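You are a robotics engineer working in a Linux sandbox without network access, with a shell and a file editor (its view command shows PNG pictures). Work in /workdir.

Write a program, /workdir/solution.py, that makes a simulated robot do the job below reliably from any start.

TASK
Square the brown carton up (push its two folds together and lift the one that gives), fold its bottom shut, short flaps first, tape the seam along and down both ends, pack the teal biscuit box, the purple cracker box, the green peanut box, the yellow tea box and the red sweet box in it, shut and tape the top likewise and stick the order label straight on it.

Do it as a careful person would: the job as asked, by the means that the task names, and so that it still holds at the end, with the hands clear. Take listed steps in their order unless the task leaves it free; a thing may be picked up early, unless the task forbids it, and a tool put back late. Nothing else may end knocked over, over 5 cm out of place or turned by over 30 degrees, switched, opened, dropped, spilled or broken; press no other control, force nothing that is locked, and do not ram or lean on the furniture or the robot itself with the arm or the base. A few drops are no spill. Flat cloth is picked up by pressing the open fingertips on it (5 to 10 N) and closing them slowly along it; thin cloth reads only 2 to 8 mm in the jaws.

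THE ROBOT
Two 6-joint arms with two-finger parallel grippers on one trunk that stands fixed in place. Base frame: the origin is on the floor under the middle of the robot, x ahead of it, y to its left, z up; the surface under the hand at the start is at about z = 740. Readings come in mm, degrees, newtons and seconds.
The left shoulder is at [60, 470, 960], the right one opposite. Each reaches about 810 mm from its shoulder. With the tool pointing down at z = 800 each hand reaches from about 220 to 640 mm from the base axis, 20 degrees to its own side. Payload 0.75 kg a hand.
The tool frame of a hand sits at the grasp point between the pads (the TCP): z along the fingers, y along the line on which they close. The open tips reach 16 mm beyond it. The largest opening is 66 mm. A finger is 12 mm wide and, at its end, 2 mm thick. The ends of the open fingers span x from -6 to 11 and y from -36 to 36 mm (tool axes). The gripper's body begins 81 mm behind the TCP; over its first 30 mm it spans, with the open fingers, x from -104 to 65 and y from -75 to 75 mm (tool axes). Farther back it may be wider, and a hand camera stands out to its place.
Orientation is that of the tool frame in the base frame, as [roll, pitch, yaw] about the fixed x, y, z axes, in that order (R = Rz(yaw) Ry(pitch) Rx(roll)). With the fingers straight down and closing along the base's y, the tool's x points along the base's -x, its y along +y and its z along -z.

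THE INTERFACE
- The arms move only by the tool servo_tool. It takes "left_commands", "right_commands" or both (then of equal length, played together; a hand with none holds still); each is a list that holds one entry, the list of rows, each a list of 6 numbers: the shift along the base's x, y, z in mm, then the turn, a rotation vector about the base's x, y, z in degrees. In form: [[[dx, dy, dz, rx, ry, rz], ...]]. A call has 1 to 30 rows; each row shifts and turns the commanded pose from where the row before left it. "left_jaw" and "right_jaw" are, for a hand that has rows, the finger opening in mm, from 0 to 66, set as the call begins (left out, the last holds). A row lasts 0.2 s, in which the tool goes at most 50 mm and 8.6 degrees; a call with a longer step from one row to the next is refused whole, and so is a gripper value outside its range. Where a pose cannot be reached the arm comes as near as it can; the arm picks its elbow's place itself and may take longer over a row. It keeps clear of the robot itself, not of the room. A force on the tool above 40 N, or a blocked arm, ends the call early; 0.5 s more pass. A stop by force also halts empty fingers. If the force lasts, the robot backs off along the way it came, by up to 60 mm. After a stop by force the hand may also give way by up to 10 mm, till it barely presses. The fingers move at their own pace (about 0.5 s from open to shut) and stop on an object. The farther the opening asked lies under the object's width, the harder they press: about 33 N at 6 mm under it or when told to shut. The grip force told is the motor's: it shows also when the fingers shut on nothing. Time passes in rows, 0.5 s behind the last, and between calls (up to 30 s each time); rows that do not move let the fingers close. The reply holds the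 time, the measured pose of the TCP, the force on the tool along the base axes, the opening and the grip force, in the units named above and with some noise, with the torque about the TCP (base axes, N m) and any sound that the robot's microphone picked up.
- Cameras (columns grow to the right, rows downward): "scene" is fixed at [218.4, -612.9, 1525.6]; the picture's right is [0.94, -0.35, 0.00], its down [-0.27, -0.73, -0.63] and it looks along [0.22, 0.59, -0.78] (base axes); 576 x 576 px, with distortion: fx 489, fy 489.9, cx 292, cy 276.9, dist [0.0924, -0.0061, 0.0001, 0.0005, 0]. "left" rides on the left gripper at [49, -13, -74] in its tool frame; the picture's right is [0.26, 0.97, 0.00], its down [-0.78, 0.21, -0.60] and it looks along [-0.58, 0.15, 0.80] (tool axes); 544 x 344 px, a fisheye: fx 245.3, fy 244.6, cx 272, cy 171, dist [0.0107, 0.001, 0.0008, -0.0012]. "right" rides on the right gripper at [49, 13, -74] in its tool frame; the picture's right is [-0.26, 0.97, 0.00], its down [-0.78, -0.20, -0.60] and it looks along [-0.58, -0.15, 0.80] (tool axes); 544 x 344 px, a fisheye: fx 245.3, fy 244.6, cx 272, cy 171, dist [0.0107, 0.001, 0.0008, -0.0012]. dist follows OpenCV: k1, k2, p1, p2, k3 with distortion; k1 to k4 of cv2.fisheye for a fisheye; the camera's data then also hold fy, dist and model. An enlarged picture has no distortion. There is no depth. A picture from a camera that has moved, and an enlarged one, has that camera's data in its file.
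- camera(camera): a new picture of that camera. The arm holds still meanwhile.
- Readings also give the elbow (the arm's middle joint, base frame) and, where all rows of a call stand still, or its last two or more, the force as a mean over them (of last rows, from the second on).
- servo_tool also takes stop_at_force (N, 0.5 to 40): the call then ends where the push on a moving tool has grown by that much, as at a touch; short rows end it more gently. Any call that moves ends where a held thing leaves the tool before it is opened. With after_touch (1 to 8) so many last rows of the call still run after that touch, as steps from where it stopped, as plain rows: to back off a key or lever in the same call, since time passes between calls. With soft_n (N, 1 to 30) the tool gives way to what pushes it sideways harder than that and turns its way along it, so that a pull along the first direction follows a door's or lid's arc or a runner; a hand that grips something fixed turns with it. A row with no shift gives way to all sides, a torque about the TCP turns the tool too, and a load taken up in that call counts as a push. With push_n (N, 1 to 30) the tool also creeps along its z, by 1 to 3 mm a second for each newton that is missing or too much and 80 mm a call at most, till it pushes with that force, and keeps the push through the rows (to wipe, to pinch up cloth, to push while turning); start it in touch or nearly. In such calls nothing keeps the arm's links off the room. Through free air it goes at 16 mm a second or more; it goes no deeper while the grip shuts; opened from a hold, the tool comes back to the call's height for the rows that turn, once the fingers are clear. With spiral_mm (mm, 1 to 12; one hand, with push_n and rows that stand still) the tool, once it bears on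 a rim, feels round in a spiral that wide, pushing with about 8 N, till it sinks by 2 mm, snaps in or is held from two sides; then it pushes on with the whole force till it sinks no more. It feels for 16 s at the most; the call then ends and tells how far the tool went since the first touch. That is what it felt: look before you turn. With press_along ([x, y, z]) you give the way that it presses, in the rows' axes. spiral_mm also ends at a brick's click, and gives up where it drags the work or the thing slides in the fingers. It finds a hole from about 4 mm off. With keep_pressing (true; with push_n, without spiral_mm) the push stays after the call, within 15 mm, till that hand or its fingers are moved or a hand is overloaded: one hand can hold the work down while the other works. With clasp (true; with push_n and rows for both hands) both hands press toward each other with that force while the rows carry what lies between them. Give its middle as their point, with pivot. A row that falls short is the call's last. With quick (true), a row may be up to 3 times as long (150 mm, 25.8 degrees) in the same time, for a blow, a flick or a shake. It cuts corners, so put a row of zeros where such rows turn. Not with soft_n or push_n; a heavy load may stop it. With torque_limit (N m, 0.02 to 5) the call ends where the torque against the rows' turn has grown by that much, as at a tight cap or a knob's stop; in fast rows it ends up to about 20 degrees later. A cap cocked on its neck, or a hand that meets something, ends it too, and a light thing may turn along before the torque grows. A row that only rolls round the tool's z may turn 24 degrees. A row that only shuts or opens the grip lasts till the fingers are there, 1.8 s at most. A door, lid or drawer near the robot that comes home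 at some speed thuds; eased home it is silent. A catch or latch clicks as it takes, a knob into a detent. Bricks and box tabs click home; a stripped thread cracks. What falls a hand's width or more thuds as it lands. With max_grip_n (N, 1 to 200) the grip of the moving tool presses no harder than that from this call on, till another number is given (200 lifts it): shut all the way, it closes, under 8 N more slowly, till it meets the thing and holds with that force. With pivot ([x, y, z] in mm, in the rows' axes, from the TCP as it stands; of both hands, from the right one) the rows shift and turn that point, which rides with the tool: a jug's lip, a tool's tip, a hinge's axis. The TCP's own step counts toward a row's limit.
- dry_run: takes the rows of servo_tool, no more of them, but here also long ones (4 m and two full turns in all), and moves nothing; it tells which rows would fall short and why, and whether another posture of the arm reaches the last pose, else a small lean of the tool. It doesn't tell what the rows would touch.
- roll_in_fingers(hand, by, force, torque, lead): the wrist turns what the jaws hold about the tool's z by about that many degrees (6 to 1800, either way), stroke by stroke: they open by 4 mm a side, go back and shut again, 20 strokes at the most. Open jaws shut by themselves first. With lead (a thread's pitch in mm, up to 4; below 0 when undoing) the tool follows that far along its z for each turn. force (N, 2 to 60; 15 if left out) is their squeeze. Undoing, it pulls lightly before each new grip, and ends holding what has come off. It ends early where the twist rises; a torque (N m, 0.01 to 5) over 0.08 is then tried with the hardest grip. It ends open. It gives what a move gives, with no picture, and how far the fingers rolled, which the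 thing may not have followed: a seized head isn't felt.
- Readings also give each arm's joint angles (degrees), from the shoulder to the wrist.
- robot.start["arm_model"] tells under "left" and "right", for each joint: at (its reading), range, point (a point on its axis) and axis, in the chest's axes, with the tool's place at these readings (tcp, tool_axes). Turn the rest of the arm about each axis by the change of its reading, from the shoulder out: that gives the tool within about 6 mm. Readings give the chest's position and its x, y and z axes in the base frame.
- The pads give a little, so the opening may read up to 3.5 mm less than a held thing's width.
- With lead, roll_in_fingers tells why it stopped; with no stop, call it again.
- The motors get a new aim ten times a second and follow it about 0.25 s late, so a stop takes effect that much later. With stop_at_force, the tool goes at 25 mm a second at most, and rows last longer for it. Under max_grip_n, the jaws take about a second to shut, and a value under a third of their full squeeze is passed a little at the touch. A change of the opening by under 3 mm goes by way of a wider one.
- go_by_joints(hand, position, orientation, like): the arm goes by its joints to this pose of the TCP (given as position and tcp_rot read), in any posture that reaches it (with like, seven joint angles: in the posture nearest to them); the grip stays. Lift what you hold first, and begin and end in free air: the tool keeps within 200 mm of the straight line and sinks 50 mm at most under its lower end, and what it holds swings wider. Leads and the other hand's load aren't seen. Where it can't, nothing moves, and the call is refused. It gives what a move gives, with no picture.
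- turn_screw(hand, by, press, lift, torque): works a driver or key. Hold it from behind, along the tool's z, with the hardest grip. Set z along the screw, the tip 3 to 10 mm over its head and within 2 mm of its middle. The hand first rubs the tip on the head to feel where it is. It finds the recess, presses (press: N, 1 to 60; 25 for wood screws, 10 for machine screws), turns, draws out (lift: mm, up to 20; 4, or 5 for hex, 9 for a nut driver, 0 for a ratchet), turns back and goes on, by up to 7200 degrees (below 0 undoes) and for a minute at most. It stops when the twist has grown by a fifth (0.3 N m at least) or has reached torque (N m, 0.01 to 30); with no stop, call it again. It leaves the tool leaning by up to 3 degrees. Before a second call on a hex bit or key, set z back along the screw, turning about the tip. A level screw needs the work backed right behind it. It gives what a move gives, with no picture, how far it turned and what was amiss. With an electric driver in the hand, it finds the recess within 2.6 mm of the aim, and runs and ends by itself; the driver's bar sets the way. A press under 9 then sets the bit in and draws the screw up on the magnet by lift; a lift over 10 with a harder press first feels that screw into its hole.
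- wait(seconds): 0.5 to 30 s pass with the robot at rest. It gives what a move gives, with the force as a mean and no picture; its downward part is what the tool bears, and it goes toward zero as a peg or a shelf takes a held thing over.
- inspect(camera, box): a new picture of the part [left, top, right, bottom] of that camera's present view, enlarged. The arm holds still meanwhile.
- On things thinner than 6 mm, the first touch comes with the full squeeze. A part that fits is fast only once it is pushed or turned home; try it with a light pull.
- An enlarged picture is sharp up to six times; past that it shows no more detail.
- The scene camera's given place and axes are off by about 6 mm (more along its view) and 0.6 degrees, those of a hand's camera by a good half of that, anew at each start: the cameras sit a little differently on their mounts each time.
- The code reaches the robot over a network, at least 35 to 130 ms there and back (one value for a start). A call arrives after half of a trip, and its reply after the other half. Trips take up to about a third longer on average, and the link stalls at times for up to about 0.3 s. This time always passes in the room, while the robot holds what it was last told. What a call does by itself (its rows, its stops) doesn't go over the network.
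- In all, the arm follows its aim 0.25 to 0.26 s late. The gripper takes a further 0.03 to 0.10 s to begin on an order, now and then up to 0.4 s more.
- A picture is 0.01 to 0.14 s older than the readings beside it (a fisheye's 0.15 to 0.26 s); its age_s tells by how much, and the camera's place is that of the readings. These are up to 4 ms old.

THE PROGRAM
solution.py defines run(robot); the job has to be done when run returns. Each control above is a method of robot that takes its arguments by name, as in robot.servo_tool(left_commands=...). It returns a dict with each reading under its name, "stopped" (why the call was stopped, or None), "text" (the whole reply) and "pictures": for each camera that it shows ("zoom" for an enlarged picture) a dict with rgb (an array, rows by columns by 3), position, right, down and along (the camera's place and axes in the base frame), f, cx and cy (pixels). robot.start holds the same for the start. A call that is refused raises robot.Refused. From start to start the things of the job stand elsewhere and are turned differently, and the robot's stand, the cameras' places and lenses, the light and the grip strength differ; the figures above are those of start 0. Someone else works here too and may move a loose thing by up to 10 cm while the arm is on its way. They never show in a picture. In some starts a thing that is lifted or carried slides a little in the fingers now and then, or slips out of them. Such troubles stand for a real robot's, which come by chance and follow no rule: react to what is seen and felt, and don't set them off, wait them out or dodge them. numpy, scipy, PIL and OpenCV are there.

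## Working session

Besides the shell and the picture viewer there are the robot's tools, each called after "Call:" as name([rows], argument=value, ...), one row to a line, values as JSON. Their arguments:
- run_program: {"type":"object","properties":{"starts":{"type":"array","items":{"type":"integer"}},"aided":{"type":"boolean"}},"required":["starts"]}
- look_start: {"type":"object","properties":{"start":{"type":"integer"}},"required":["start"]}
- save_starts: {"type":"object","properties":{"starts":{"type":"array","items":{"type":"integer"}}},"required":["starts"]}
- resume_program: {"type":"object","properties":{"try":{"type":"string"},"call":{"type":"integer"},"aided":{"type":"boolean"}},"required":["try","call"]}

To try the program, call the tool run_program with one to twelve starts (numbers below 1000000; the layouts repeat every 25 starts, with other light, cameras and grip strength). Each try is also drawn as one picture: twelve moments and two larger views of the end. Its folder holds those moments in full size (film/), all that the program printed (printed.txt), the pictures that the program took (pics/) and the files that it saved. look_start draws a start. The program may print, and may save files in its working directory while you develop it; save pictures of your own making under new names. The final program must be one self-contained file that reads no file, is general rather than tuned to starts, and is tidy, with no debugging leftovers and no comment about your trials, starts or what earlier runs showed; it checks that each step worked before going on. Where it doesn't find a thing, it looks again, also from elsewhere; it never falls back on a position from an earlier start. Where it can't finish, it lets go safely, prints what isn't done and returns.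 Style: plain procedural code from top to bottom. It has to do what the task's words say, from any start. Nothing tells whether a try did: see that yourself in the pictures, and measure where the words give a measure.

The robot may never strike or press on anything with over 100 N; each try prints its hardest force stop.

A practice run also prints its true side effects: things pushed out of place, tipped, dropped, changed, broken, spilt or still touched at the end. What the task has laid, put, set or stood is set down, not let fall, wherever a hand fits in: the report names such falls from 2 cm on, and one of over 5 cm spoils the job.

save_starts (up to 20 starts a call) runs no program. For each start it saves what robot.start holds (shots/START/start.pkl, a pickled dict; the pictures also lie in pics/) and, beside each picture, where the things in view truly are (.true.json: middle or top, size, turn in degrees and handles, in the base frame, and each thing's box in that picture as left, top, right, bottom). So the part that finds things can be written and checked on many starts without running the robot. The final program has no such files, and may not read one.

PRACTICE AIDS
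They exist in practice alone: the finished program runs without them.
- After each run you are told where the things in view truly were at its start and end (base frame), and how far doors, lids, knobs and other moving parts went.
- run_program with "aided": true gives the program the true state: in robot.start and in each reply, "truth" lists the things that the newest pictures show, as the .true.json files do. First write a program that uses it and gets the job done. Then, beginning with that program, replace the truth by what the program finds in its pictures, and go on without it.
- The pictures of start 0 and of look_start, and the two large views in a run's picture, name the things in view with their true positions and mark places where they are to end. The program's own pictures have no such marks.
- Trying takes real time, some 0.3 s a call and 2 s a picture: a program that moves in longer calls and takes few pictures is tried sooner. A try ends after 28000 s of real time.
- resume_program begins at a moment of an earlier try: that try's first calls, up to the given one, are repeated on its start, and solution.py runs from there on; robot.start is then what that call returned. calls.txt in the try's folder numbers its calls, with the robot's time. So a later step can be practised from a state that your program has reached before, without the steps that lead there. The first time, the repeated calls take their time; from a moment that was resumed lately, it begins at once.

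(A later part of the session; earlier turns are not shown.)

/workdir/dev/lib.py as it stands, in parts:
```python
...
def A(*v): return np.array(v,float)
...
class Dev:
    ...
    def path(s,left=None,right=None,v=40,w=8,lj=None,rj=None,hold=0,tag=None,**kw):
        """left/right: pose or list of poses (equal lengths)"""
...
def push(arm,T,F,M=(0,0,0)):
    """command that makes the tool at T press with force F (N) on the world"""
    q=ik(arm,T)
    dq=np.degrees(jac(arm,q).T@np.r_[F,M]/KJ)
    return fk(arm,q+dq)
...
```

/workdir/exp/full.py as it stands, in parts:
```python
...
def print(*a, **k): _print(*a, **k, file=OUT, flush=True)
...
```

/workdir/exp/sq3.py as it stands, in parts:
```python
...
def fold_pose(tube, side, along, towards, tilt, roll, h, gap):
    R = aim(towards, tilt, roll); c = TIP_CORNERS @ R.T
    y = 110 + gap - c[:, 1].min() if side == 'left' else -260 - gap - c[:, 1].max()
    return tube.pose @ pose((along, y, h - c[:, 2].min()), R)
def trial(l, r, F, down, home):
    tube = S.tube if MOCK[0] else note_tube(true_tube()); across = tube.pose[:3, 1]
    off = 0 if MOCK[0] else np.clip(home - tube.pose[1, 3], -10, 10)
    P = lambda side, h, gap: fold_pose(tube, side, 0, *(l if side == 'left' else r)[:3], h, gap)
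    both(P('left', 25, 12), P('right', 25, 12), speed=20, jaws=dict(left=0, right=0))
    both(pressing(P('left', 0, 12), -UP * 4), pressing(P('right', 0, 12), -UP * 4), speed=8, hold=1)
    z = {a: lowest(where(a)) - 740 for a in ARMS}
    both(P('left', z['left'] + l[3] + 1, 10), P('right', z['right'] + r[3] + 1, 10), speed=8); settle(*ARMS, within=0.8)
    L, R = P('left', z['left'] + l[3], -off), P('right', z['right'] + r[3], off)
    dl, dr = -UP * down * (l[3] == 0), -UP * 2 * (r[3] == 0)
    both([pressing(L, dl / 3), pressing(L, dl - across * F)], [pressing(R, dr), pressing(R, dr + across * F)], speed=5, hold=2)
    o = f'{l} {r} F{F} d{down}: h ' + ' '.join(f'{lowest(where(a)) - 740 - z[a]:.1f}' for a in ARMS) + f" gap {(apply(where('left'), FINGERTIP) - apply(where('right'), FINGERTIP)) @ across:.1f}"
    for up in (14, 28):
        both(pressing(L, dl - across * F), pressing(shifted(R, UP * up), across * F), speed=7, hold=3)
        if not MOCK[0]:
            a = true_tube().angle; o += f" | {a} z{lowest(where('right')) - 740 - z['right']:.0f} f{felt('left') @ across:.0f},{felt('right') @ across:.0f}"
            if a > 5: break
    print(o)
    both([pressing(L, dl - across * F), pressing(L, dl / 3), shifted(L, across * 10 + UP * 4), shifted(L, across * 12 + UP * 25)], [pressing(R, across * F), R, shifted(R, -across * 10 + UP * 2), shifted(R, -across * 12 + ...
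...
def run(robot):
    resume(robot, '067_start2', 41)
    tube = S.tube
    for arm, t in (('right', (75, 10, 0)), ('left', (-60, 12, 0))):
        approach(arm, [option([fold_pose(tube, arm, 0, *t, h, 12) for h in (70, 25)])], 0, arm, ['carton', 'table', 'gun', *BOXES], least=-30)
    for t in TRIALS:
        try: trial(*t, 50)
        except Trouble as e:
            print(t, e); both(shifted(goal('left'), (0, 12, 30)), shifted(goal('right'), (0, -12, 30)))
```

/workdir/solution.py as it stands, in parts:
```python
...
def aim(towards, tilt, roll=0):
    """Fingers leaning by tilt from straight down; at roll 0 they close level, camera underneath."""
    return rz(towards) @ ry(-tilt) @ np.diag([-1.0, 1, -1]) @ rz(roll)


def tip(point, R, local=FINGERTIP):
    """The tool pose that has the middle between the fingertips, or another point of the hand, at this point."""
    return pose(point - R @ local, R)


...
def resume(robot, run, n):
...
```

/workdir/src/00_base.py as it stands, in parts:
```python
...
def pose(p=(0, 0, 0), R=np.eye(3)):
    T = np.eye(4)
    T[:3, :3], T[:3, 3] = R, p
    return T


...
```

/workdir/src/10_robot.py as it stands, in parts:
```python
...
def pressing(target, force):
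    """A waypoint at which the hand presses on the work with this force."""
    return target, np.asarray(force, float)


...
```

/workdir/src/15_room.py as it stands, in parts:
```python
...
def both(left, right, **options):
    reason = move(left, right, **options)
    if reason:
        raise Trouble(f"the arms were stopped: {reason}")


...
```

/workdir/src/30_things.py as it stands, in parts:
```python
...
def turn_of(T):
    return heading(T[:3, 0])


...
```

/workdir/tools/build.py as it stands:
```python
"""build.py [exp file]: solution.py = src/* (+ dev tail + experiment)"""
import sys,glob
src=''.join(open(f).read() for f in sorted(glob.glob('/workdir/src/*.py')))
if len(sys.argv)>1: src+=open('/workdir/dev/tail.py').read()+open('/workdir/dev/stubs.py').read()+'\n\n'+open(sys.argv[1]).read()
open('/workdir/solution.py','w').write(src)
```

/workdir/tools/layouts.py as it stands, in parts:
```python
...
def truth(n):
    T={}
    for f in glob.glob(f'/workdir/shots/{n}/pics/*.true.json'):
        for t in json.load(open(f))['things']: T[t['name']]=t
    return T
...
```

Call:
resume_program(try="067_start2", call=41, aided=true)

```text
start 2: the program ran to its end; ended at 225 s after 120 calls; force stops 0; side effects: none; picture: runs/070_start2/film.png
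truly, at the start (base frame, mm): brown carton middle [434.0, 50.0, 742.0], turned -90.0 degrees; teal biscuit box middle [359.0, 225.0, 758.0], turned 2.0 degrees; brown carton inside top [384.0, 50.0, 818.0], turned -90.0 degrees; purple cracker box middle [319.0, 326.0, 760.0], turned 175.0 degrees; green peanut box middle [509.0, 253.0, 757.0], turned -135.0 degrees; yellow tea box middle [667.0, 123.0, 761.0], turned 96.0 degrees; red sweet box middle [606.0, 313.0, 753.0], turned -93.0 degrees; order label middle [649.0, -145.0, 815.0], turned -90.0 degrees; brown carton back bottom flap middle [340.0, -100.0, 751.0], turned to 0.0 degrees (shut 90.0, open 0.0); brown carton front bottom flap middle [340.0, 50.0, 742.0], turned to 0.0 degrees (shut 90.0, open 0.0); brown carton back wall middle [434.0, -100.0, 751.0], turned to 178.0 degrees (shut 90.0, open 0.0); brown carton left bottom flap middle [344.0, 85.0, 748.0], turned to 0.0 degrees (shut 90.0, open 0.0); brown carton left wall middle [434.0, 85.0, 748.0], turned to 2.0 degrees (shut 90.0, open 0.0); brown carton back top flap middle [528.0, -100.0, 751.0], turned to 0.0 degrees (shut 90.0, open 0.0); brown carton front top flap middle [528.0, 50.0, 742.0], turned to 0.0 degrees (shut 90.0, open 0.0); brown carton left top flap middle [524.0, 85.0, 748.0], turned to 0.0 degrees (shut 90.0, open 0.0)
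truly, at the end (base frame, mm): brown carton middle [346.0, 70.0, 742.0], turned -67.0 degrees; teal biscuit box middle [346.0, 231.0, 758.0], turned 5.0 degrees; brown carton inside top [300.0, 50.0, 818.0], turned -67.0 degrees; purple cracker box middle [319.0, 326.0, 760.0], turned 175.0 degrees; green peanut box middle [509.0, 253.0, 757.0], turned -135.0 degrees; yellow tea box middle [667.0, 123.0, 761.0], turned 96.0 degrees; red sweet box middle [606.0, 313.0, 753.0], turned -93.0 degrees; order label middle [649.0, -145.0, 815.0], turned -90.0 degrees; brown carton left wall middle [332.0, 102.0, 748.0], turned to 2.0 degrees (shut 90.0, open 0.0); brown carton left bottom flap middle [249.0, 67.0, 748.0], turned to -0.1 degrees (shut 90.0, open 0.0); brown carton front bottom flap middle [259.0, 33.0, 742.0], turned to 0.3 degrees (shut 90.0, open 0.0); brown carton left top flap middle [415.0, 137.0, 748.0], turned to 0.0 degrees (shut 90.0, open 0.0); brown carton front top flap middle [432.0, 106.0, 742.0], turned to 0.2 degrees (shut 90.0, open 0.0); red tape gun middle [514.0, -398.0, 769.0], turned 5.0 degrees; brown carton right bottom flap middle [335.0, -136.0, 745.0], turned to 0.3 degrees (shut 90.0, open 0.0); brown carton back wall middle [404.0, -68.0, 751.0], turned to 178.0 degrees (shut 90.0, open 0.0)
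truly, parts that move: brown carton back bottom flap turns from 90 (shut) to 0 (open) degrees: 0 at the start, 0 to 0.1 on the way, 0.1 at the end; brown carton front bottom flap turns from 90 (shut) to 0 (open) degrees: 0 at the start, 0 to 0.4 on the way, 0.3 at the end; brown carton back wall turns from 90 (shut) to 0 (open) degrees: 178 at the start, 177 to 178 on the way, 178 at the end; brown carton left bottom flap turns from 90 (shut) to 0 (open) degrees: 0 at the start, -0.1 to 0 on the way, -0.1 at the end; brown carton left wall turns from 90 (shut) to 0 (open) degrees: 2 at the start, 2 to 3 on the way, 2 at the end; brown carton back top flap turns from 90 (shut) to 0 (open) degrees: 0 at the start, -1.2 to 0.1 on the way, -1.1 at the end; brown carton front top flap turns from 90 (shut) to 0 (open) degrees: 0 at the start, 0 to 0.2 on the way, 0.2 at the end; brown carton left top flap turns from 90 (shut) to 0 (open) degrees: 0 at the start, 0 to 0 on the way, 0 at the end
(-60, 12, 0, 0) (70, 10, 0, 0) F15 d10: h -0.1 0.3 gap 382.2 | 2.0 z13 f20,-18 | 2.0 z29 f19,-15
(-75, 20, 0, 0) (75, 10, 0, 0) F15 d8: h -0.4 0.0 gap 380.9 | 2.0 z16 f20,-15 | 2.0 z31 f21,-17
(-75, 20, 0, 0) (75, 22, 0, 6) F15 d8: h 5.7 6.9 gap 370.3 | 2.0 z22 f17,-16 | 2.0 z43 f5,-0
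(-75, 20, 0, 0) (75, -5, 0, 0) F15 d8: h -0.4 4.8 gap 382.4 | 2.0 z14 f23,-15 | 2.0 z30 f23,-15
(-75, 12, 0, 2) (75, 10, 0, 6) F15 d8: h 0.8 5.1 gap 379.8 | 2.0 z19 f24,-16 | 2.0 z35 f22,-15
(-75, 28, 0, 0) (75, 22, 0, 4) F15 d8: h 0.1 9.6 gap 304.8 | 2.0 z23 f6,2 | 2.0 z36 f5,2
(-75, 12, 0, 0) (75, 22, 0, 0) F15 d8: h -0.3 -2.9 gap 378.5 | 2.9 z12 f25,-17 | 3.0 z25 f23,-15
(-75, -5, 0, 0) (75, 22, 0, 6) F15 d8: h -0.2 6.8 gap 381.5 | 2.0 z21 f22,-18 | 2.0 z34 f24,-17
(-75, 20, 0, 2) (75, 22, 0, 8) F15 d8: h 14.5 10.3 gap 298.8 | 2.0 z23 f3,-1 | 2.0 z38 f2,0
  [140] STOP stopped in row 11 (right hand): the arm was blocked (hand on something outside); the commanded pose is now the measured one
((-75, 12, 0, 0), (75, 10, 0, 0), 18, 12) the arms were stopped: stopped in row 11 (right hand): the arm was blocked (hand on something outside); the commanded pose is now the measured one
(-50, 20, 0, 0) (60, 15, 0, 0) F15 d10: h 2.3 4.2 gap 308.0 | 2.0 z16 f2,-0 | 2.0 z30 f2,-1
(-75, 12, 0, 4) (75, 10, 0, 2) F15 d8: h 13.0 2.1 gap 296.3 | 2.0 z17 f2,1 | 2.0 z33 f1,1
```

```bash
cd /workdir; sed '/^def run/,$d' runs/010_start2/solution.py > solution.py; cat >> solution.py <<'E'
def run(robot):
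    d=resume(robot,'009',15)
    RL=aim(-60,12);RR=aim(70,10)
    for f,h in ((15,15),(15,25),(15,40),(13,40),(11,40),(9,40),(7,40),(5,40),(7,40),(9,40),(11,40),(13,40),(15,40),(17,40),(17,25),(17,10),(17,0),(17,15),(17,25),(17,40)):
        d.path(left=push('left',tip(A(436,161,742),RL),A(0,-15,-10)),right=push('right',tip(A(436,-211,742+h),RR),A(0,f,0)),v=8,hold=1)
        t=d.truth; print(f,h,np.round(d.r['right_position']),np.round(d.r['right_contact_force']),np.round(d.r['left_position']),t['brown carton']['centre'],t['brown carton']['foot_top_z'],[v['now'] for k,v in t.items() if k.endswith('wall')])
        if d.r['stopped']: break
E
grep -n "def path" -A28 solution.py | head -50
```

```text
(no output)
```

Call:
resume_program(try="009_start2", call=15, aided=true)

```text
start 2: the program ran to its end; ended at 39 s after 20 calls; force stops 0; side effects: order box is still touched; order box back is still touched; order box left is still touched; picture: runs/071_start2/film.png
truly, at the start (base frame, mm): brown carton middle [434.0, 50.0, 742.0], turned -90.0 degrees; teal biscuit box middle [359.0, 225.0, 758.0], turned 2.0 degrees; brown carton inside top [384.0, 50.0, 818.0], turned -90.0 degrees; purple cracker box middle [319.0, 326.0, 760.0], turned 175.0 degrees; green peanut box middle [509.0, 253.0, 757.0], turned -135.0 degrees; yellow tea box middle [667.0, 123.0, 761.0], turned 96.0 degrees; red sweet box middle [606.0, 313.0, 753.0], turned -93.0 degrees; order label middle [649.0, -145.0, 815.0], turned -90.0 degrees; brown carton back bottom flap middle [340.0, -100.0, 751.0], turned to 0.0 degrees (shut 90.0, open 0.0); brown carton front bottom flap middle [340.0, 50.0, 742.0], turned to 0.0 degrees (shut 90.0, open 0.0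); brown carton back wall middle [434.0, -100.0, 751.0], turned to 178.0 degrees (shut 90.0, open 0.0); brown carton left bottom flap middle [344.0, 85.0, 748.0], turned to 0.0 degrees (shut 90.0, open 0.0); brown carton left wall middle [434.0, 85.0, 748.0], turned to 2.0 degrees (shut 90.0, open 0.0); brown carton back top flap middle [528.0, -100.0, 751.0], turned to 0.0 degrees (shut 90.0, open 0.0); brown carton front top flap middle [528.0, 50.0, 742.0], turned to 0.0 degrees (shut 90.0, open 0.0); brown carton left top flap middle [524.0, 85.0, 748.0], turned to 0.0 degrees (shut 90.0, open 0.0)
truly, at the end (base frame, mm): brown carton middle [433.0, 45.0, 742.0], turned -89.0 degrees; teal biscuit box middle [356.0, 227.0, 758.0], turned 3.0 degrees; brown carton inside top [383.0, 44.0, 818.0], turned -89.0 degrees; purple cracker box middle [319.0, 326.0, 760.0], turned 175.0 degrees; green peanut box middle [509.0, 253.0, 757.0], turned -135.0 degrees; yellow tea box middle [667.0, 123.0, 761.0], turned 96.0 degrees; red sweet box middle [606.0, 313.0, 753.0], turned -93.0 degrees; order label middle [649.0, -145.0, 815.0], turned -90.0 degrees; brown carton left wall middle [432.0, 84.0, 766.0], turned to 15.6 degrees (shut 90.0, open 0.0); brown carton right wall middle [436.0, -138.0, 762.0], turned to 15.6 degrees (shut 90.0, open 0.0); brown carton back wall middle [436.0, -99.0, 786.0], turned to 164.4 degrees (shut 90.0, open 0.0); red tape gun middle [473.0, -316.0, 769.0], turned 2.0 degrees; brown carton left bottom flap middle [342.0, 82.0, 766.0], turned to 0.0 degrees (shut 90.0, open 0.0); brown carton right bottom flap middle [346.0, -139.0, 762.0], turned to -0.0 degrees (shut 90.0, open 0.0); brown carton left top flap middle [522.0, 85.0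, 766.0], turned to 0.0 degrees (shut 90.0, open 0.0); brown carton back bottom flap middle [342.0, -101.0, 786.0], turned to 0.0 degrees (shut 90.0, open 0.0)
truly, parts that move: brown carton back bottom flap turns from 90 (shut) to 0 (open) degrees: 0 at the start, 0 to 0 on the way, 0 at the end; brown carton front bottom flap turns from 90 (shut) to 0 (open) degrees: 0 at the start, 0 to 0.1 on the way, 0.1 at the end; brown carton back wall turns from 90 (shut) to 0 (open) degrees: 178 at the start, 164.4 to 178 on the way, 164.4 at the end; brown carton left bottom flap turns from 90 (shut) to 0 (open) degrees: 0 at the start, 0 to 0 on the way, 0 at the end; brown carton left wall turns from 90 (shut) to 0 (open) degrees: 2 at the start, 2 to 15.6 on the way, 15.6 at the end; brown carton back top flap turns from 90 (shut) to 0 (open) degrees: 0 at the start, 0 to 0 on the way, 0 at the end; brown carton front top flap turns from 90 (shut) to 0 (open) degrees: 0 at the start, 0 to 0.1 on the way, 0.1 at the end; brown carton left top flap turns from 90 (shut) to 0 (open) degrees: 0 at the start, 0 to 0 on the way, 0 at the end
15 15 [ 424. -213.  761.] [  0. -17.  -7.] [435. 172. 753.] [436.0, 55.0, 742.0] [740.0, 744.0] [2.8, 177.2]
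15 25 [ 425. -212.  772.] [  1. -16.  -7.] [435. 172. 753.] [436.0, 55.0, 742.0] [740.0, 744.0] [7.3, 172.7]
15 40 [ 425. -211.  790.] [ -0. -16.  -6.] [434. 171. 753.] [436.0, 53.0, 742.0] [740.0, 744.0] [13.9, 166.1]
13 40 [ 425. -210.  791.] [ -1. -15.  -5.] [434. 170. 754.] [435.0, 53.0, 742.0] [740.0, 744.0] [14.4, 165.6]
11 40 [ 427. -211.  791.] [  4. -11.  -3.] [434. 170. 753.] [436.0, 53.0, 742.0] [740.0, 744.0] [14.5, 165.5]
9 40 [ 431. -218.  791.] [ -1. -13.  -4.] [429. 164. 753.] [433.0, 46.0, 742.0] [740.0, 744.0] [14.5, 165.5]
7 40 [ 434. -222.  791.] [ 3. -9. -3.] [426. 160. 753.] [432.0, 42.0, 742.0] [740.0, 744.0] [14.5, 165.5]
5 40 [ 434. -222.  791.] [ 6. -6. -4.] [426. 159. 753.] [432.0, 42.0, 742.0] [740.0, 744.0] [14.5, 165.5]
7 40 [ 434. -224.  791.] [  0. -12.  -3.] [425. 158. 753.] [431.0, 41.0, 742.0] [740.0, 744.0] [14.5, 165.5]
9 40 [ 434. -223.  792.] [  4. -11.  -3.] [425. 158. 753.] [431.0, 41.0, 742.0] [740.0, 744.0] [14.7, 165.3]
11 40 [ 434. -223.  792.] [  4. -14.  -2.] [425. 158. 753.] [432.0, 41.0, 742.0] [740.0, 744.0] [14.8, 165.2]
13 40 [ 434. -223.  792.] [  0. -20.  -4.] [425. 158. 753.] [432.0, 41.0, 742.0] [740.0, 744.0] [14.9, 165.1]
15 40 [ 435. -223.  792.] [  1. -20.  -2.] [425. 158. 753.] [432.0, 41.0, 742.0] [740.0, 744.0] [15.0, 165.0]
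17 40 [ 434. -223.  793.] [  0. -23.  -1.] [425. 158. 753.] [432.0, 41.0, 742.0] [740.0, 744.0] [15.2, 164.9]
17 25 [ 440. -221.  791.] [  0. -23.   8.] [426. 160. 753.] [434.0, 43.0, 742.0] [740.0, 744.0] [14.4, 165.6]
17 10 [ 441. -223.  775.] [  1. -24.   6.] [426. 162. 753.] [434.0, 44.0, 742.0] [740.0, 744.0] [8.2, 171.8]
17 0 [ 442. -224.  764.] [  0. -24.   6.] [426. 162. 753.] [435.0, 45.0, 742.0] [740.0, 743.0] [3.9, 176.1]
17 15 [ 437. -223.  764.] [  8. -19.  -6.] [427. 163. 753.] [434.0, 46.0, 742.0] [740.0, 744.0] [4.0, 176.0]
17 25 [ 436. -222.  778.] [  8. -17.  -5.] [427. 163. 753.] [434.0, 46.0, 742.0] [740.0, 743.0] [9.2, 170.8]
17 40 [ 434. -218.  794.] [  5. -18.  -4.] [427. 163. 753.] [433.0, 45.0, 742.0] [740.0, 743.0] [15.6, 164.4]
```

```bash
cd /workdir; sed -n '/^class Dev/,/^def resume/p' solution.py | cut -c1-220 | head -70; cat runs/006_start2/printed.txt | cut -c1-220 | head -12; cat runs/008_start2/printed.txt | cut -c1-220
```

```text
[1] above t=2.5 |L p[432.3 185.3 818.4] e[-0.1  2.6  2.5] er[-0.3  0.7 -0.1] F[-4.6  3.5  2.6] w0.0 |R p[ 432.7 -232.1  820.7] e[-0.7 -2.5  4.6] er[0.7 1.1 0.3] F[-0.7  0.6  3.6] w0.0
     carton [434.0, 50.0, 742.0] yaw -90.0 tilt 0 baB=0 leB=0 baT=0 frT=0 leT=0 bw=178 lw=2
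[3] above t=3.9 |L p[433.9 184.1 782. ] e[1.5 1.4 6.1] er[-0.9  0.1 -0. ] F[ 1.  -0.9  3.6] w0.0 |R p[ 432.  -232.2  783.3] e[-1.4 -2.6  7.2] er[0.8 1.  0.2] F[1.9 0.9 4. ] w0.0
[4] z752 t=5.5 |L p[432.4 184.7 770.7] e[-0.   2.   2.8] er[-0.9  0.1  0.2] F[ 2.3 -0.1  4.9] w0.0 |R p[ 431.4 -231.7  773.1] e[-2.  -2.1  5. ] er[0.7 1.2 0.3] F[-0.3 -0.1  3.2] w0.0
[5] z746 t=6.8 |L p[431.7 184.6 764.6] e[-0.7  1.9  2.7] er[-1.   0.1  0.2] F[ 1.9 -1.3  3.9] w0.0 |R p[ 431.2 -231.6  767.3] e[-2.2 -2.   5.2] er[0.8 1.1 0.3] F[-0.4 -0.3  2.6] w0.0
[6] z740 t=8.2 |L p[431.1 184.8 759.2] e[-1.3  2.1  3.3] er[-0.9  0.1  0.2] F[ 1.7 -0.4  4.1] w0.0 |R p[ 430.8 -231.2  761.1] e[-2.6 -1.6  5. ] er[0.8 1.1 0.3] F[0.5 0.3 4.1] w0.0
[7] z735 t=9.5 |L p[431.4 183.7 757. ] e[-1.   1.   6.1] er[-1.1 -0.   0.3] F[0.4 0.4 6.9] w0.0 |R p[ 430.9 -231.2  759.2] e[-2.5 -1.6  8.1] er[0.9 1.1 0.3] F[-5.3 -3.7 14.9] w0.0
[10] z t=11.2 |L p[429.8 184.5 756.1] e[-2.6  1.8 -1.8] er[-0.6  0.3  0.1] F[ 0.7 -1.9 -2.4] w0.0 |R p[ 430.6 -231.3  759.3] e[-2.8 -1.7  1.2] er[0.7 1.2 0.4] F[ 2.   1.4 -0.3] w0.0
[11] in1 t=12.6 |L p[427.5 182.  756.2] e[-4.9  4.3 -1.7] er[-0.6  0.5  0.1] F[-5.5  3.4  0.6] w0.0 |R p[ 427.8 -228.4  759.2] e[-5.6 -3.8  1.1] er[0.5 1.6 0.4] F[-3.6 -3.2 -0.6] w0.0
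     carton [434.0, 50.0, 742.0] yaw -90.0 tilt 0 baB=0 frB=0 leB=0 baT=0 leT=0 bw=178 lw=2
[12] in2 t=13.9 |L p[428.7 177.3 758.5] e[-3.7  4.6  0.6] er[-0.7  0.2  0.2] F[-5.2  4.1  2.2] w0.0 |R p[ 428.7 -223.7  761.2] e[-4.7 -4.1  3.1] er[0.7 1.3 0.3] F[-6.2 -3.   2.4] w0.0
     carton [434.0, 50.0, 742.0] yaw -90.0 tilt 0 baB=0 leB=0 baT=0 frT=0 leT=0 bw=178 lw=2
[15] f5 t=17.8 |L p[423.5 154.2 762. ] e[-4.   4.   1.1] er[-0.4  0.5 -0.1] F[-6.7  4.4  2. ] w0.0 |R p[ 424.8 -205.1  762.5] e[-4.9 -5.9  2. ] er[ 0.3  1.7 -0. ] F[-6.6 -4.6  1.9] w0.0
     carton [436.0, 64.0, 742.0] yaw -91.0 tilt 0 baB=0 frB=0 leB=0 frT=0 leT=0 bw=178 lw=2
[16] f10 t=19.0 |L p[415.4 140.3 764.2] e[-4.7  3.4  0.3] er[-0.3  0.7 -0.2] F[-4.8  4.1  4. ] w0.0 |R p[ 417.8 -190.4  763.8] e[-5.7 -4.5  0.9] er[0.3 1.8 0.1] F[-3.2 -3.9  3.5] w0.0
     carton [438.0, 78.0, 742.0] yaw -93.0 tilt 0 baB=0 frB=0 leB=0 frT=0 leT=0 bw=178 lw=2
[17] f15 t=20.1 |L p[407.8 128.7 764.8] e[-4.4  4.9 -2.1] er[-0.3  0.7  0.1] F[-1.8  1.7  1.2] w0.0 |R p[ 412.8 -178.4  765.7] e[-4.  -5.6  0.3] er[ 0.1  1.6 -0. ] F[-5.2 -4.3  1.3] w0.0
     carton [439.0, 90.0, 742.0] yaw -93.0 tilt 0 baB=0 frB=0 leB=0 baT=0 frT=0 leT=0 bw=178 lw=2
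[18] f20 t=21.3 |L p[399.3 116.  766.8] e[-4.5  5.1 -3.2] er[-0.1  0.7  0. ] F[-4.3  4.   0.5] w0.0 |R p[ 405.3 -166.6  766.7] e[-4.3 -6.8 -1.2] er[0.  1.8 0.1] F[-0.7 -2.6  1.6] w0.0
     carton [439.0, 101.0, 742.0] yaw -93.0 tilt 0 baB=0 frB=0 leB=0 baT=0 frT=0 leT=0 bw=178 lw=2
[19] f20 t=22.6 |L p[399.4 115.8 766.9] e[-4.4  4.9 -3.1] er[-0.1  0.7  0. ] F[-3.7  4.2 -0.8] w0.0 |R p[ 402.5 -165.6  777.3] e[ -6.5  -5.9 -10.4] er[-0.5  2.2  0.3] F[ 0.8 -0.4 -6.2] w0.0
     carton [439.0, 101.0, 742.0] yaw -93.0 tilt 0 baB=0 frB=0 leB=0 baT=0 frT=0 leT=0 bw=178 lw=2
[20] f25 t=23.8 |L p[389.6 103.2 768.6] e[-5.3  5.  -4.5] er[0.3 0.9 0.2] F[-1.9  2.8 -0.2] w0.0 |R p[ 394.5 -153.   780.4] e[-6.7 -6.  -9.8] er[-0.8  2.6  0.1] F[-0.6 -0.3 -6.9] w0.0
     carton [439.0, 101.0, 742.0] yaw -93.0 tilt 0 baB=0 frB=0 leB=0 baT=0 frT=0 leT=0 bw=178 lw=2
[21] f30 t=25.0 |L p[380.3  90.  771.4] e[-5.3  4.3 -4.8] er[ 0.4  1.1 -0.3] F[-0.1  0.3 -2.1] w0.0 |R p[ 386.  -139.8  783.7] e[-6.9 -5.4 -9. ] er[-0.9  2.3  0.5] F[ 4.3  3.7 -6.2] w0.0
     carton [439.0, 101.0, 742.0] yaw -93.0 tilt 0 baB=0 frB=0 leB=0 baT=0 frT=0 leT=0 bw=178 lw=2
[22] f34 t=26.1 |L p[373.3  81.8 772.3] e[-4.5  5.9 -6.4] er[ 0.3  1.  -0.1] F[ 3.7 -3.9 -3.2] w0.0 |R p[ 378.8 -131.5  785.5] e[-7.2 -7.  -9.2] er[-0.9  2.5  0.4] F[ 2.2  3.3 -5.3] w0.0
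     carton [439.0, 101.0, 742.0] yaw -93.0 tilt 0 baB=0 frB=0 leB=0 baT=0 frT=0 leT=0 bw=178 lw=2
```

```bash
cd /workdir; sed '/^def run/,$d' runs/010_start2/solution.py > solution.py; cat >> solution.py <<'E'
def run(robot):
    d=resume(robot,'009',12)
    first=True
    for name,l,r,F,dn,xl,xr in (('same',(-60,12),(70,10),15,10,0,0),('again',(-60,12),(70,10),15,10,0,0),('Lyaw',(-75,12),(70,10),15,10,0,0),('Lt9',(-60,8),(70,10),15,10,0,0),('Lt17',(-60,17),(70,10),15,10,0,0),
            ('Rt15',(-60,12),(70,15),15,10,0,0),('Rt5',(-60,12),(70,5),15,10,0,0),('dn5',(-60,12),(70,10),15,5,0,0),('F10',(-60,12),(70,10),10,10,0,0),('x',(-60,12),(70,10),15,10,-10,10),('same',(-60,12),(70,10),15,10,0,0)):
        RL=aim(*l);RR=aim(*r)
        c=d.truth.get('brown carton',{'centre':[434,50]})['centre']; y=c[1]-50; x=c[0]+2; 
        if first: y=0
        else:
            d.path(left=tip(A(x+xl,178+y,760),RL),right=tip(A(x+xr,-226+y,760),RR),v=10,hold=1)
            d.path(left=push('left',tip(A(x+xl,178+y,742),RL),A(0,0,-5)),right=push('right',tip(A(x+xr,-226+y,742),RR),A(0,0,-5)),v=8,hold=1)
            d.path(left=push('left',tip(A(x+xl,161+y,742),RL),A(0,0,-5)),right=push('right',tip(A(x+xr,-211+y,742),RR),A(0,0,-5)),v=8,hold=1)
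        first=False
        for f in (F/3,F*2/3,F):
            d.path(left=push('left',tip(A(x+xl,161+y,742),RL),A(0,-f,-.6*dn)),right=push('right',tip(A(x+xr,-211+y,742),RR),A(0,f,-5)),v=8,hold=1)
        o=name
        for h in (15,25):
            d.path(left=push('left',tip(A(x+xl,161+y,742),RL),A(0,-F,-dn)),right=push('right',tip(A(x+xr,-211+y,742+h),RR),A(0,F,0)),v=8,hold=1)
            t=d.truth; o+=f" | {[min(v['now'],180-v['now']) for k,v in t.items() if k.endswith('wall')][0]:.1f} R{np.round(d.r['right_position'],1)} L{np.round(d.r['left_position'],1)} {t.get('brown carton',{}).get('centre')}"
        print(o)
        d.path(left=push('left',tip(A(x+xl,161+y,742),RL),A(0,-F/2,-dn/2)),right=push('right',tip(A(x+xr,-211+y,742),RR),A(0,F/2,-5)),v=8)
        d.path(left=tip(A(x+xl,182+y,746),RL),right=tip(A(x+xr,-228+y,746),RR),v=8)
        d.path(left=tip(A(x+xl,184+y,765),RL),right=tip(A(x+xr,-230+y,765),RR),v=8)
        print('   rest',[min(v['now'],180-v['now']) for k,v in d.truth.items() if k.endswith('wall')][0])
E
grep -n "class Dev" solution.py dev/lib.py | head
```

```text
dev/lib.py:89:class Dev:
```

Call:
resume_program(try="009_start2", call=12, aided=true)

```text
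start 2: the program ran to its end; ended at 177 s after 118 calls; force stops 0; side effects: none; picture: runs/072_start2/film.png
truly, at the start (base frame, mm): brown carton middle [434.0, 50.0, 742.0], turned -90.0 degrees; teal biscuit box middle [359.0, 225.0, 758.0], turned 2.0 degrees; brown carton inside top [384.0, 50.0, 818.0], turned -90.0 degrees; purple cracker box middle [319.0, 326.0, 760.0], turned 175.0 degrees; green peanut box middle [509.0, 253.0, 757.0], turned -135.0 degrees; yellow tea box middle [667.0, 123.0, 761.0], turned 96.0 degrees; red sweet box middle [606.0, 313.0, 753.0], turned -93.0 degrees; order label middle [649.0, -145.0, 815.0], turned -90.0 degrees; brown carton back bottom flap middle [340.0, -100.0, 751.0], turned to 0.0 degrees (shut 90.0, open 0.0); brown carton front bottom flap middle [340.0, 50.0, 742.0], turned to 0.0 degrees (shut 90.0, open 0.0); brown carton back wall middle [434.0, -100.0, 751.0], turned to 178.0 degrees (shut 90.0, open 0.0); brown carton left bottom flap middle [344.0, 85.0, 748.0], turned to 0.0 degrees (shut 90.0, open 0.0); brown carton left wall middle [434.0, 85.0, 748.0], turned to 2.0 degrees (shut 90.0, open 0.0); brown carton back top flap middle [528.0, -100.0, 751.0], turned to 0.0 degrees (shut 90.0, open 0.0); brown carton front top flap middle [528.0, 50.0, 742.0], turned to 0.0 degrees (shut 90.0, open 0.0); brown carton left top flap middle [524.0, 85.0, 748.0], turned to 0.0 degrees (shut 90.0, open 0.0)
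truly, at the end (base frame, mm): brown carton middle [443.0, 28.0, 742.0], turned -87.0 degrees; teal biscuit box middle [356.0, 227.0, 758.0], turned 3.0 degrees; brown carton inside top [393.0, 25.0, 818.0], turned -87.0 degrees; purple cracker box middle [319.0, 326.0, 760.0], turned 175.0 degrees; green peanut box middle [509.0, 253.0, 757.0], turned -135.0 degrees; yellow tea box middle [667.0, 123.0, 761.0], turned 96.0 degrees; red sweet box middle [606.0, 313.0, 753.0], turned -93.0 degrees; order label middle [649.0, -145.0, 815.0], turned -90.0 degrees; red tape gun middle [473.0, -316.0, 769.0], turned 2.0 degrees; brown carton right wall middle [453.0, -157.0, 744.0], turned to 2.0 degrees (shut 90.0, open 0.0); brown carton left wall middle [441.0, 63.0, 748.0], turned to 2.0 degrees (shut 90.0, open 0.0); brown carton right bottom flap middle [363.0, -162.0, 744.0], turned to -0.0 degrees (shut 90.0, open 0.0); brown carton left top flap middle [531.0, 68.0, 748.0], turned to 0.0 degrees (shut 90.0, open 0.0); brown carton back wall middle [451.0, -122.0, 751.0], turned to 178.0 degrees (shut 90.0, open 0.0); brown carton left bottom flap middle [351.0, 58.0, 748.0], turned to 0.0 degrees (shut 90.0, open 0.0); brown carton back bottom flap middle [357.0, -127.0, 751.0], turned to 0.0 degrees (shut 90.0, open 0.0)
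truly, parts that move: brown carton back bottom flap turns from 90 (shut) to 0 (open) degrees: 0 at the start, 0 to 0 on the way, 0 at the end; brown carton front bottom flap turns from 90 (shut) to 0 (open) degrees: 0 at the start, 0 to 0 on the way, 0 at the end; brown carton back wall turns from 90 (shut) to 0 (open) degrees: 178 at the start, 178 to 178 on the way, 178 at the end; brown carton left bottom flap turns from 90 (shut) to 0 (open) degrees: 0 at the start, 0 to 0 on the way, 0 at the end; brown carton left wall turns from 90 (shut) to 0 (open) degrees: 2 at the start, 2 to 2 on the way, 2 at the end; brown carton back top flap turns from 90 (shut) to 0 (open) degrees: 0 at the start, 0 to 0 on the way, 0 at the end; brown carton front top flap turns from 90 (shut) to 0 (open) degrees: 0 at the start, 0 to 0.1 on the way, 0.1 at the end; brown carton left top flap turns from 90 (shut) to 0 (open) degrees: 0 at the start, 0 to 0 on the way, 0 at the end
same | 2.0 R[ 425.2 -215.6  760.9] L[432.1 169.9 753.5] [434.0, 53.0, 742.0] | 2.0 R[ 426.1 -215.3  772.2] L[432.1 169.9 753.5] [434.0, 53.0, 746.0]
   rest 2.0
again | 2.0 R[ 430.4 -219.5  762.1] L[425.5 166.2 753.7] [433.0, 49.0, 743.0] | 2.0 R[ 431.7 -218.5  773.5] L[425.7 166.6 753.6] [434.0, 50.0, 746.0]
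   rest 2.0
Lyaw | 2.0 R[ 430.9 -222.6  762.1] L[427.6 164.2 753.3] [434.0, 46.0, 743.0] | 2.0 R[ 431.7 -221.9  772. ] L[427.7 164.3 753.2] [434.0, 47.0, 746.0]
   rest 2.0
Lt9 | 2.0 R[ 431.6 -226.8  760.7] L[429.7 159.9 753.3] [435.0, 42.0, 742.0] | 2.0 R[ 432.8 -225.9  772.9] L[430.  160.2 753.3] [436.0, 42.0, 746.0]
   rest 2.0
Lt17 | 2.0 R[ 431.5 -227.   760.9] L[428.3 158.  753. ] [438.0, 42.0, 743.0] | 2.0 R[ 432.4 -226.5  772.3] L[428.3 158.  752.9] [438.0, 42.0, 746.0]
   rest 2.0
Rt15 | 2.0 R[ 437.3 -233.6  764.8] L[429.3 153.  753.2] [438.0, 36.0, 743.0] | 2.0 R[ 436.3 -232.8  773.2] L[429.4 153.  753.3] [437.0, 36.0, 746.0]
   rest 2.0
Rt5 | 2.0 R[ 437.  -235.8  761.7] L[432.9 150.4 753.2] [440.0, 33.0, 743.0] | 2.0 R[ 437.3 -234.8  772.6] L[433.  150.6 753.2] [440.0, 33.0, 746.0]
   rest 2.0
dn5 | 2.0 R[ 434.6 -236.8  763.2] L[434.2 148.6 753.9] [442.0, 32.0, 743.0] | 2.0 R[ 435.7 -236.4  774.1] L[434.3 148.7 753.7] [442.0, 32.0, 746.0]
   rest 2.0
F10 | 2.0 R[ 437.4 -237.8  764.5] L[437.4 148.4 753.4] [442.0, 31.0, 744.0] | 2.0 R[ 437.5 -236.8  774.4] L[437.5 148.6 753.3] [442.0, 31.0, 746.0]
   rest 2.0
x | 2.0 R[ 450.3 -240.9  764.2] L[425.2 144.5 753.3] [444.0, 28.0, 743.0] | 2.0 R[ 450.1 -240.2  775.3] L[425.2 144.6 753.3] [444.0, 28.0, 747.0]
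   rest 2.0
same | 2.0 R[ 439.1 -242.9  764.9] L[438.7 143.8 753.2] [443.0, 26.0, 744.0] | 2.0 R[ 438.4 -242.3  774.9] L[438.7 143.9 753.1] [443.0, 26.0, 747.0]
   rest 2.0
```

```bash
cd /workdir
python3 - <<'E'
s=open('/workdir/exp/sq3.py').read()
s=s.replace("fold_pose(tube, side, 0, *(l if side == 'left' else r)[:3], h, gap)","fold_pose(tube, side, (l if side == 'left' else r)[4], *(l if side == 'left' else r)[:3], h, gap)")
s=s.replace("L, R = P('left', z['left'] + l[3], -off), P('right', z['right'] + r[3], off)","L, R = P('left', z['left'] + l[3], 0), P('right', z['right'] + r[3], 0)")
s=s.replace("both([pressing(L, dl / 3), pressing(L, dl - across * F)], [pressing(R, dr), pressing(R, dr + across * F)], speed=5, hold=2)",
 "both([pressing(L, dl / 3), pressing(L, dl * .6), pressing(L, dl - across * F)], [pressing(R, dr), pressing(R, dr), pressing(R, dr + across * F)], speed=5, hold=2)")
a=s.index('TRIALS'); b=s.index('def run')
s=s[:a]+'''TRIALS = [((-75, 8, 0, 0, -70), (75, 32, 0, 0, -70), 15, 10), ((-75, 8, 0, 0, -70), (75, 10, 0, 0, -70), 15, 10), ((-75, 8, 0, 0, -70), (75, 32, 0, 0, -70), 10, 8),
          ((-75, 8, 0, 0, 0), (75, 32, 0, 0, -70), 15, 10), ((-75, 12, 0, 0, 70), (75, 32, 0, 0, -70), 15, 12), ((-75, 8, 0, 0, -70), (75, 32, 0, 0, 0), 15, 10), ((-75, 8, 0, 0, -70), (75, 32, 0, 0, -70), 20, 14)]
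'''+s[b:]
s=s.replace("fold_pose(tube, arm, 0, *t, h, 12)","fold_pose(tube, arm, -70, *t, h, 12)").replace("(75, 10, 0)), ('left', (-60, 12, 0))","(75, 32, 0)), ('left', (-75, 8, 0))")
s=s.replace("    print(o)\n","    print(o, tube.pose[:2, 3], round(turn_of(tube.pose)))\n")
open('/workdir/exp/sq3.py','w').write(s)
E
python3 tools/build.py exp/sq3.py && timeout 300 python3 tools/mock2.py 2 | grep -v "table -\?[0-9]*$" | tail -30 | cut -c1-200
```

```text
   call 60 left: table 0 teal 1
   call 60 right: table 0 gun 7
   call 61 left: table 0 teal 3
(-75, 8, 0, 0, -70) (75, 32, 0, 0, -70) F10 d8: h 0.0 0.0 gap 380.8 [434.  50.] 0
   call 64 left: table 0 teal 3
   call 66 right: table 0 gun 7
   call 67 right: table 0 gun 7
(-75, 8, 0, 0, 0) (75, 32, 0, 0, -70) F15 d10: h 0.0 0.0 gap 380.8 [434.  50.] 0
   call 73 left: table 0 green 6
   call 73 right: table 0 gun 7
   call 74 left: table 0 green 6
   call 74 right: table 0 gun 7
(-75, 12, 0, 0, 70) (75, 32, 0, 0, -70) F15 d12: h 0.0 0.0 gap 380.7 [434.  50.] 0
   call 80 left: table 0 teal 1
   call 80 right: table 0 gun 4
   call 81 left: table 0 teal 1
   call 81 right: table 0 gun 4
   call 82 left: table 0 teal 3
   call 82 right: table 0 gun 7
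(-75, 8, 0, 0, -70) (75, 32, 0, 0, 0) F15 d10: h 0.0 0.0 gap 380.8 [434.  50.] 0
   call 85 left: table 0 teal 3
   call 85 right: table 0 gun 7
   call 87 left: table 0 teal 1
   call 87 right: table 0 gun 7
   call 88 left: table 0 teal 1
   call 88 right: table 0 gun 7
   call 89 left: table 0 teal 3
(-75, 8, 0, 0, -70) (75, 32, 0, 0, -70) F20 d14: h 0.0 0.0 gap 380.8 [434.  50.] 0
   call 92 left: table 0 teal 3
mock ok, time 93 calls 92
```

Call:
resume_program(try="067_start2", call=41, aided=true)

```text
start 2: the program ran to its end; ended at 145 s after 68 calls; force stops 1, the hardest at 40 N; side effects: none; picture: runs/073_start2/film.png
truly, at the start (base frame, mm): brown carton middle [434.0, 50.0, 742.0], turned -90.0 degrees; teal biscuit box middle [359.0, 225.0, 758.0], turned 2.0 degrees; brown carton inside top [384.0, 50.0, 818.0], turned -90.0 degrees; purple cracker box middle [319.0, 326.0, 760.0], turned 175.0 degrees; green peanut box middle [509.0, 253.0, 757.0], turned -135.0 degrees; yellow tea box middle [667.0, 123.0, 761.0], turned 96.0 degrees; red sweet box middle [606.0, 313.0, 753.0], turned -93.0 degrees; order label middle [649.0, -145.0, 815.0], turned -90.0 degrees; brown carton back bottom flap middle [340.0, -100.0, 751.0], turned to 0.0 degrees (shut 90.0, open 0.0); brown carton front bottom flap middle [340.0, 50.0, 742.0], turned to 0.0 degrees (shut 90.0, open 0.0); brown carton back wall middle [434.0, -100.0, 751.0], turned to 178.0 degrees (shut 90.0, open 0.0); brown carton left bottom flap middle [344.0, 85.0, 748.0], turned to 0.0 degrees (shut 90.0, open 0.0); brown carton left wall middle [434.0, 85.0, 748.0], turned to 2.0 degrees (shut 90.0, open 0.0); brown carton back top flap middle [528.0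, -100.0, 751.0], turned to 0.0 degrees (shut 90.0, open 0.0); brown carton front top flap middle [528.0, 50.0, 742.0], turned to 0.0 degrees (shut 90.0, open 0.0); brown carton left top flap middle [524.0, 85.0, 748.0], turned to 0.0 degrees (shut 90.0, open 0.0)
truly, at the end (base frame, mm): brown carton middle [513.0, 55.0, 742.0], turned -104.0 degrees; teal biscuit box middle [356.0, 244.0, 758.0], turned 9.0 degrees; brown carton inside top [464.0, 67.0, 818.0], turned -104.0 degrees; purple cracker box middle [319.0, 326.0, 760.0], turned 175.0 degrees; green peanut box middle [509.0, 253.0, 757.0], turned -135.0 degrees; yellow tea box middle [691.0, 134.0, 761.0], turned 104.0 degrees; red sweet box middle [606.0, 313.0, 753.0], turned -93.0 degrees; order label middle [649.0, -145.0, 815.0], turned -90.0 degrees; brown carton left bottom flap middle [434.0, 111.0, 748.0], turned to 0.4 degrees (shut 90.0, open 0.0); brown carton right bottom flap middle [380.0, -102.0, 744.0], turned to 0.0 degrees (shut 90.0, open 0.0); brown carton right wall middle [467.0, -124.0, 744.0], turned to 2.0 degrees (shut 90.0, open 0.0); brown carton left wall middle [521.0, 89.0, 748.0], turned to 2.0 degrees (shut 90.0, open 0.0); brown carton back bottom flap middle [385.0, -67.0, 751.0], turned to -0.2 degrees (shut 90.0, open 0.0); brown carton front bottom flap middle [422.0, 78.0, 742.0], turned to -0.0 degrees (shut 90.0, open 0.0); brown carton back wall middle [476.0, -90.0, 751.0], turned to 178.0 degrees (shut 90.0, open 0.0); red tape gun middle [473.0, -316.0, 769.0], turned 2.0 degrees
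truly, parts that move: brown carton back bottom flap turns from 90 (shut) to 0 (open) degrees: 0 at the start, -1.9 to 0 on the way, -0.2 at the end; brown carton front bottom flap turns from 90 (shut) to 0 (open) degrees: 0 at the start, -0.2 to 0.1 on the way, -0 at the end; brown carton back wall turns from 90 (shut) to 0 (open) degrees: 178 at the start, 178 to 178 on the way, 178 at the end; brown carton left bottom flap turns from 90 (shut) to 0 (open) degrees: 0 at the start, 0 to 0.5 on the way, 0.4 at the end; brown carton left wall turns from 90 (shut) to 0 (open) degrees: 2 at the start, 2 to 2 on the way, 2 at the end; brown carton back top flap turns from 90 (shut) to 0 (open) degrees: 0 at the start, 0 to 0 on the way, 0 at the end; brown carton front top flap turns from 90 (shut) to 0 (open) degrees: 0 at the start, 0 to 0.1 on the way, 0.1 at the end; brown carton left top flap turns from 90 (shut) to 0 (open) degrees: 0 at the start, 0 to 0 on the way, 0 at the end
(-75, 8, 0, 0, -70) (75, 32, 0, 0, -70) F15 d10: h -0.2 0.4 gap 374.1 | 2.0 z15 f26,-7 | 2.0 z31 f26,-6 [434.  50.] 0
(-75, 8, 0, 0, -70) (75, 10, 0, 0, -70) F15 d10: h -0.5 0.7 gap 376.2 | 2.0 z17 f26,-11 | 2.0 z32 f26,-11 [439.  56.] -2
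  [70] STOP stopped in row 5 (right hand): the force on the tool passed its limit at 40 N (the readings are from after the stop); the commanded pose is now the measured one
((-75, 8, 0, 0, -70), (75, 32, 0, 0, -70), 10, 8) the arms were stopped: stopped in row 5 (right hand): the force on the tool passed its limit at 40 N (the readings are from after the stop); the commanded pose is now the measured one
(-75, 8, 0, 0, 0) (75, 32, 0, 0, -70) F15 d10: h -2.2 -0.2 gap 371.8 | 2.0 z16 f17,-10 | 2.0 z32 f18,-7 [443.  64.] -3
(-75, 12, 0, 0, 70) (75, 32, 0, 0, -70) F15 d12: h -2.6 3.6 gap 346.8 | 2.0 z21 f15,-4 | 2.0 z35 f14,-3 [442.  62.] -6
(-75, 8, 0, 0, -70) (75, 32, 0, 0, 0) F15 d10: h -0.3 4.1 gap 369.8 | 2.0 z23 f18,-5 | 2.0 z38 f18,-3 [490.  39.] -20
  [108] STOP stopped in row 10 (left hand): the arm was blocked (hand on something outside); the commanded pose is now the measured one
((-75, 8, 0, 0, -70), (75, 32, 0, 0, -70), 20, 14) the arms were stopped: stopped in row 10 (left hand): the arm was blocked (hand on something outside); the commanded pose is now the measured one
```

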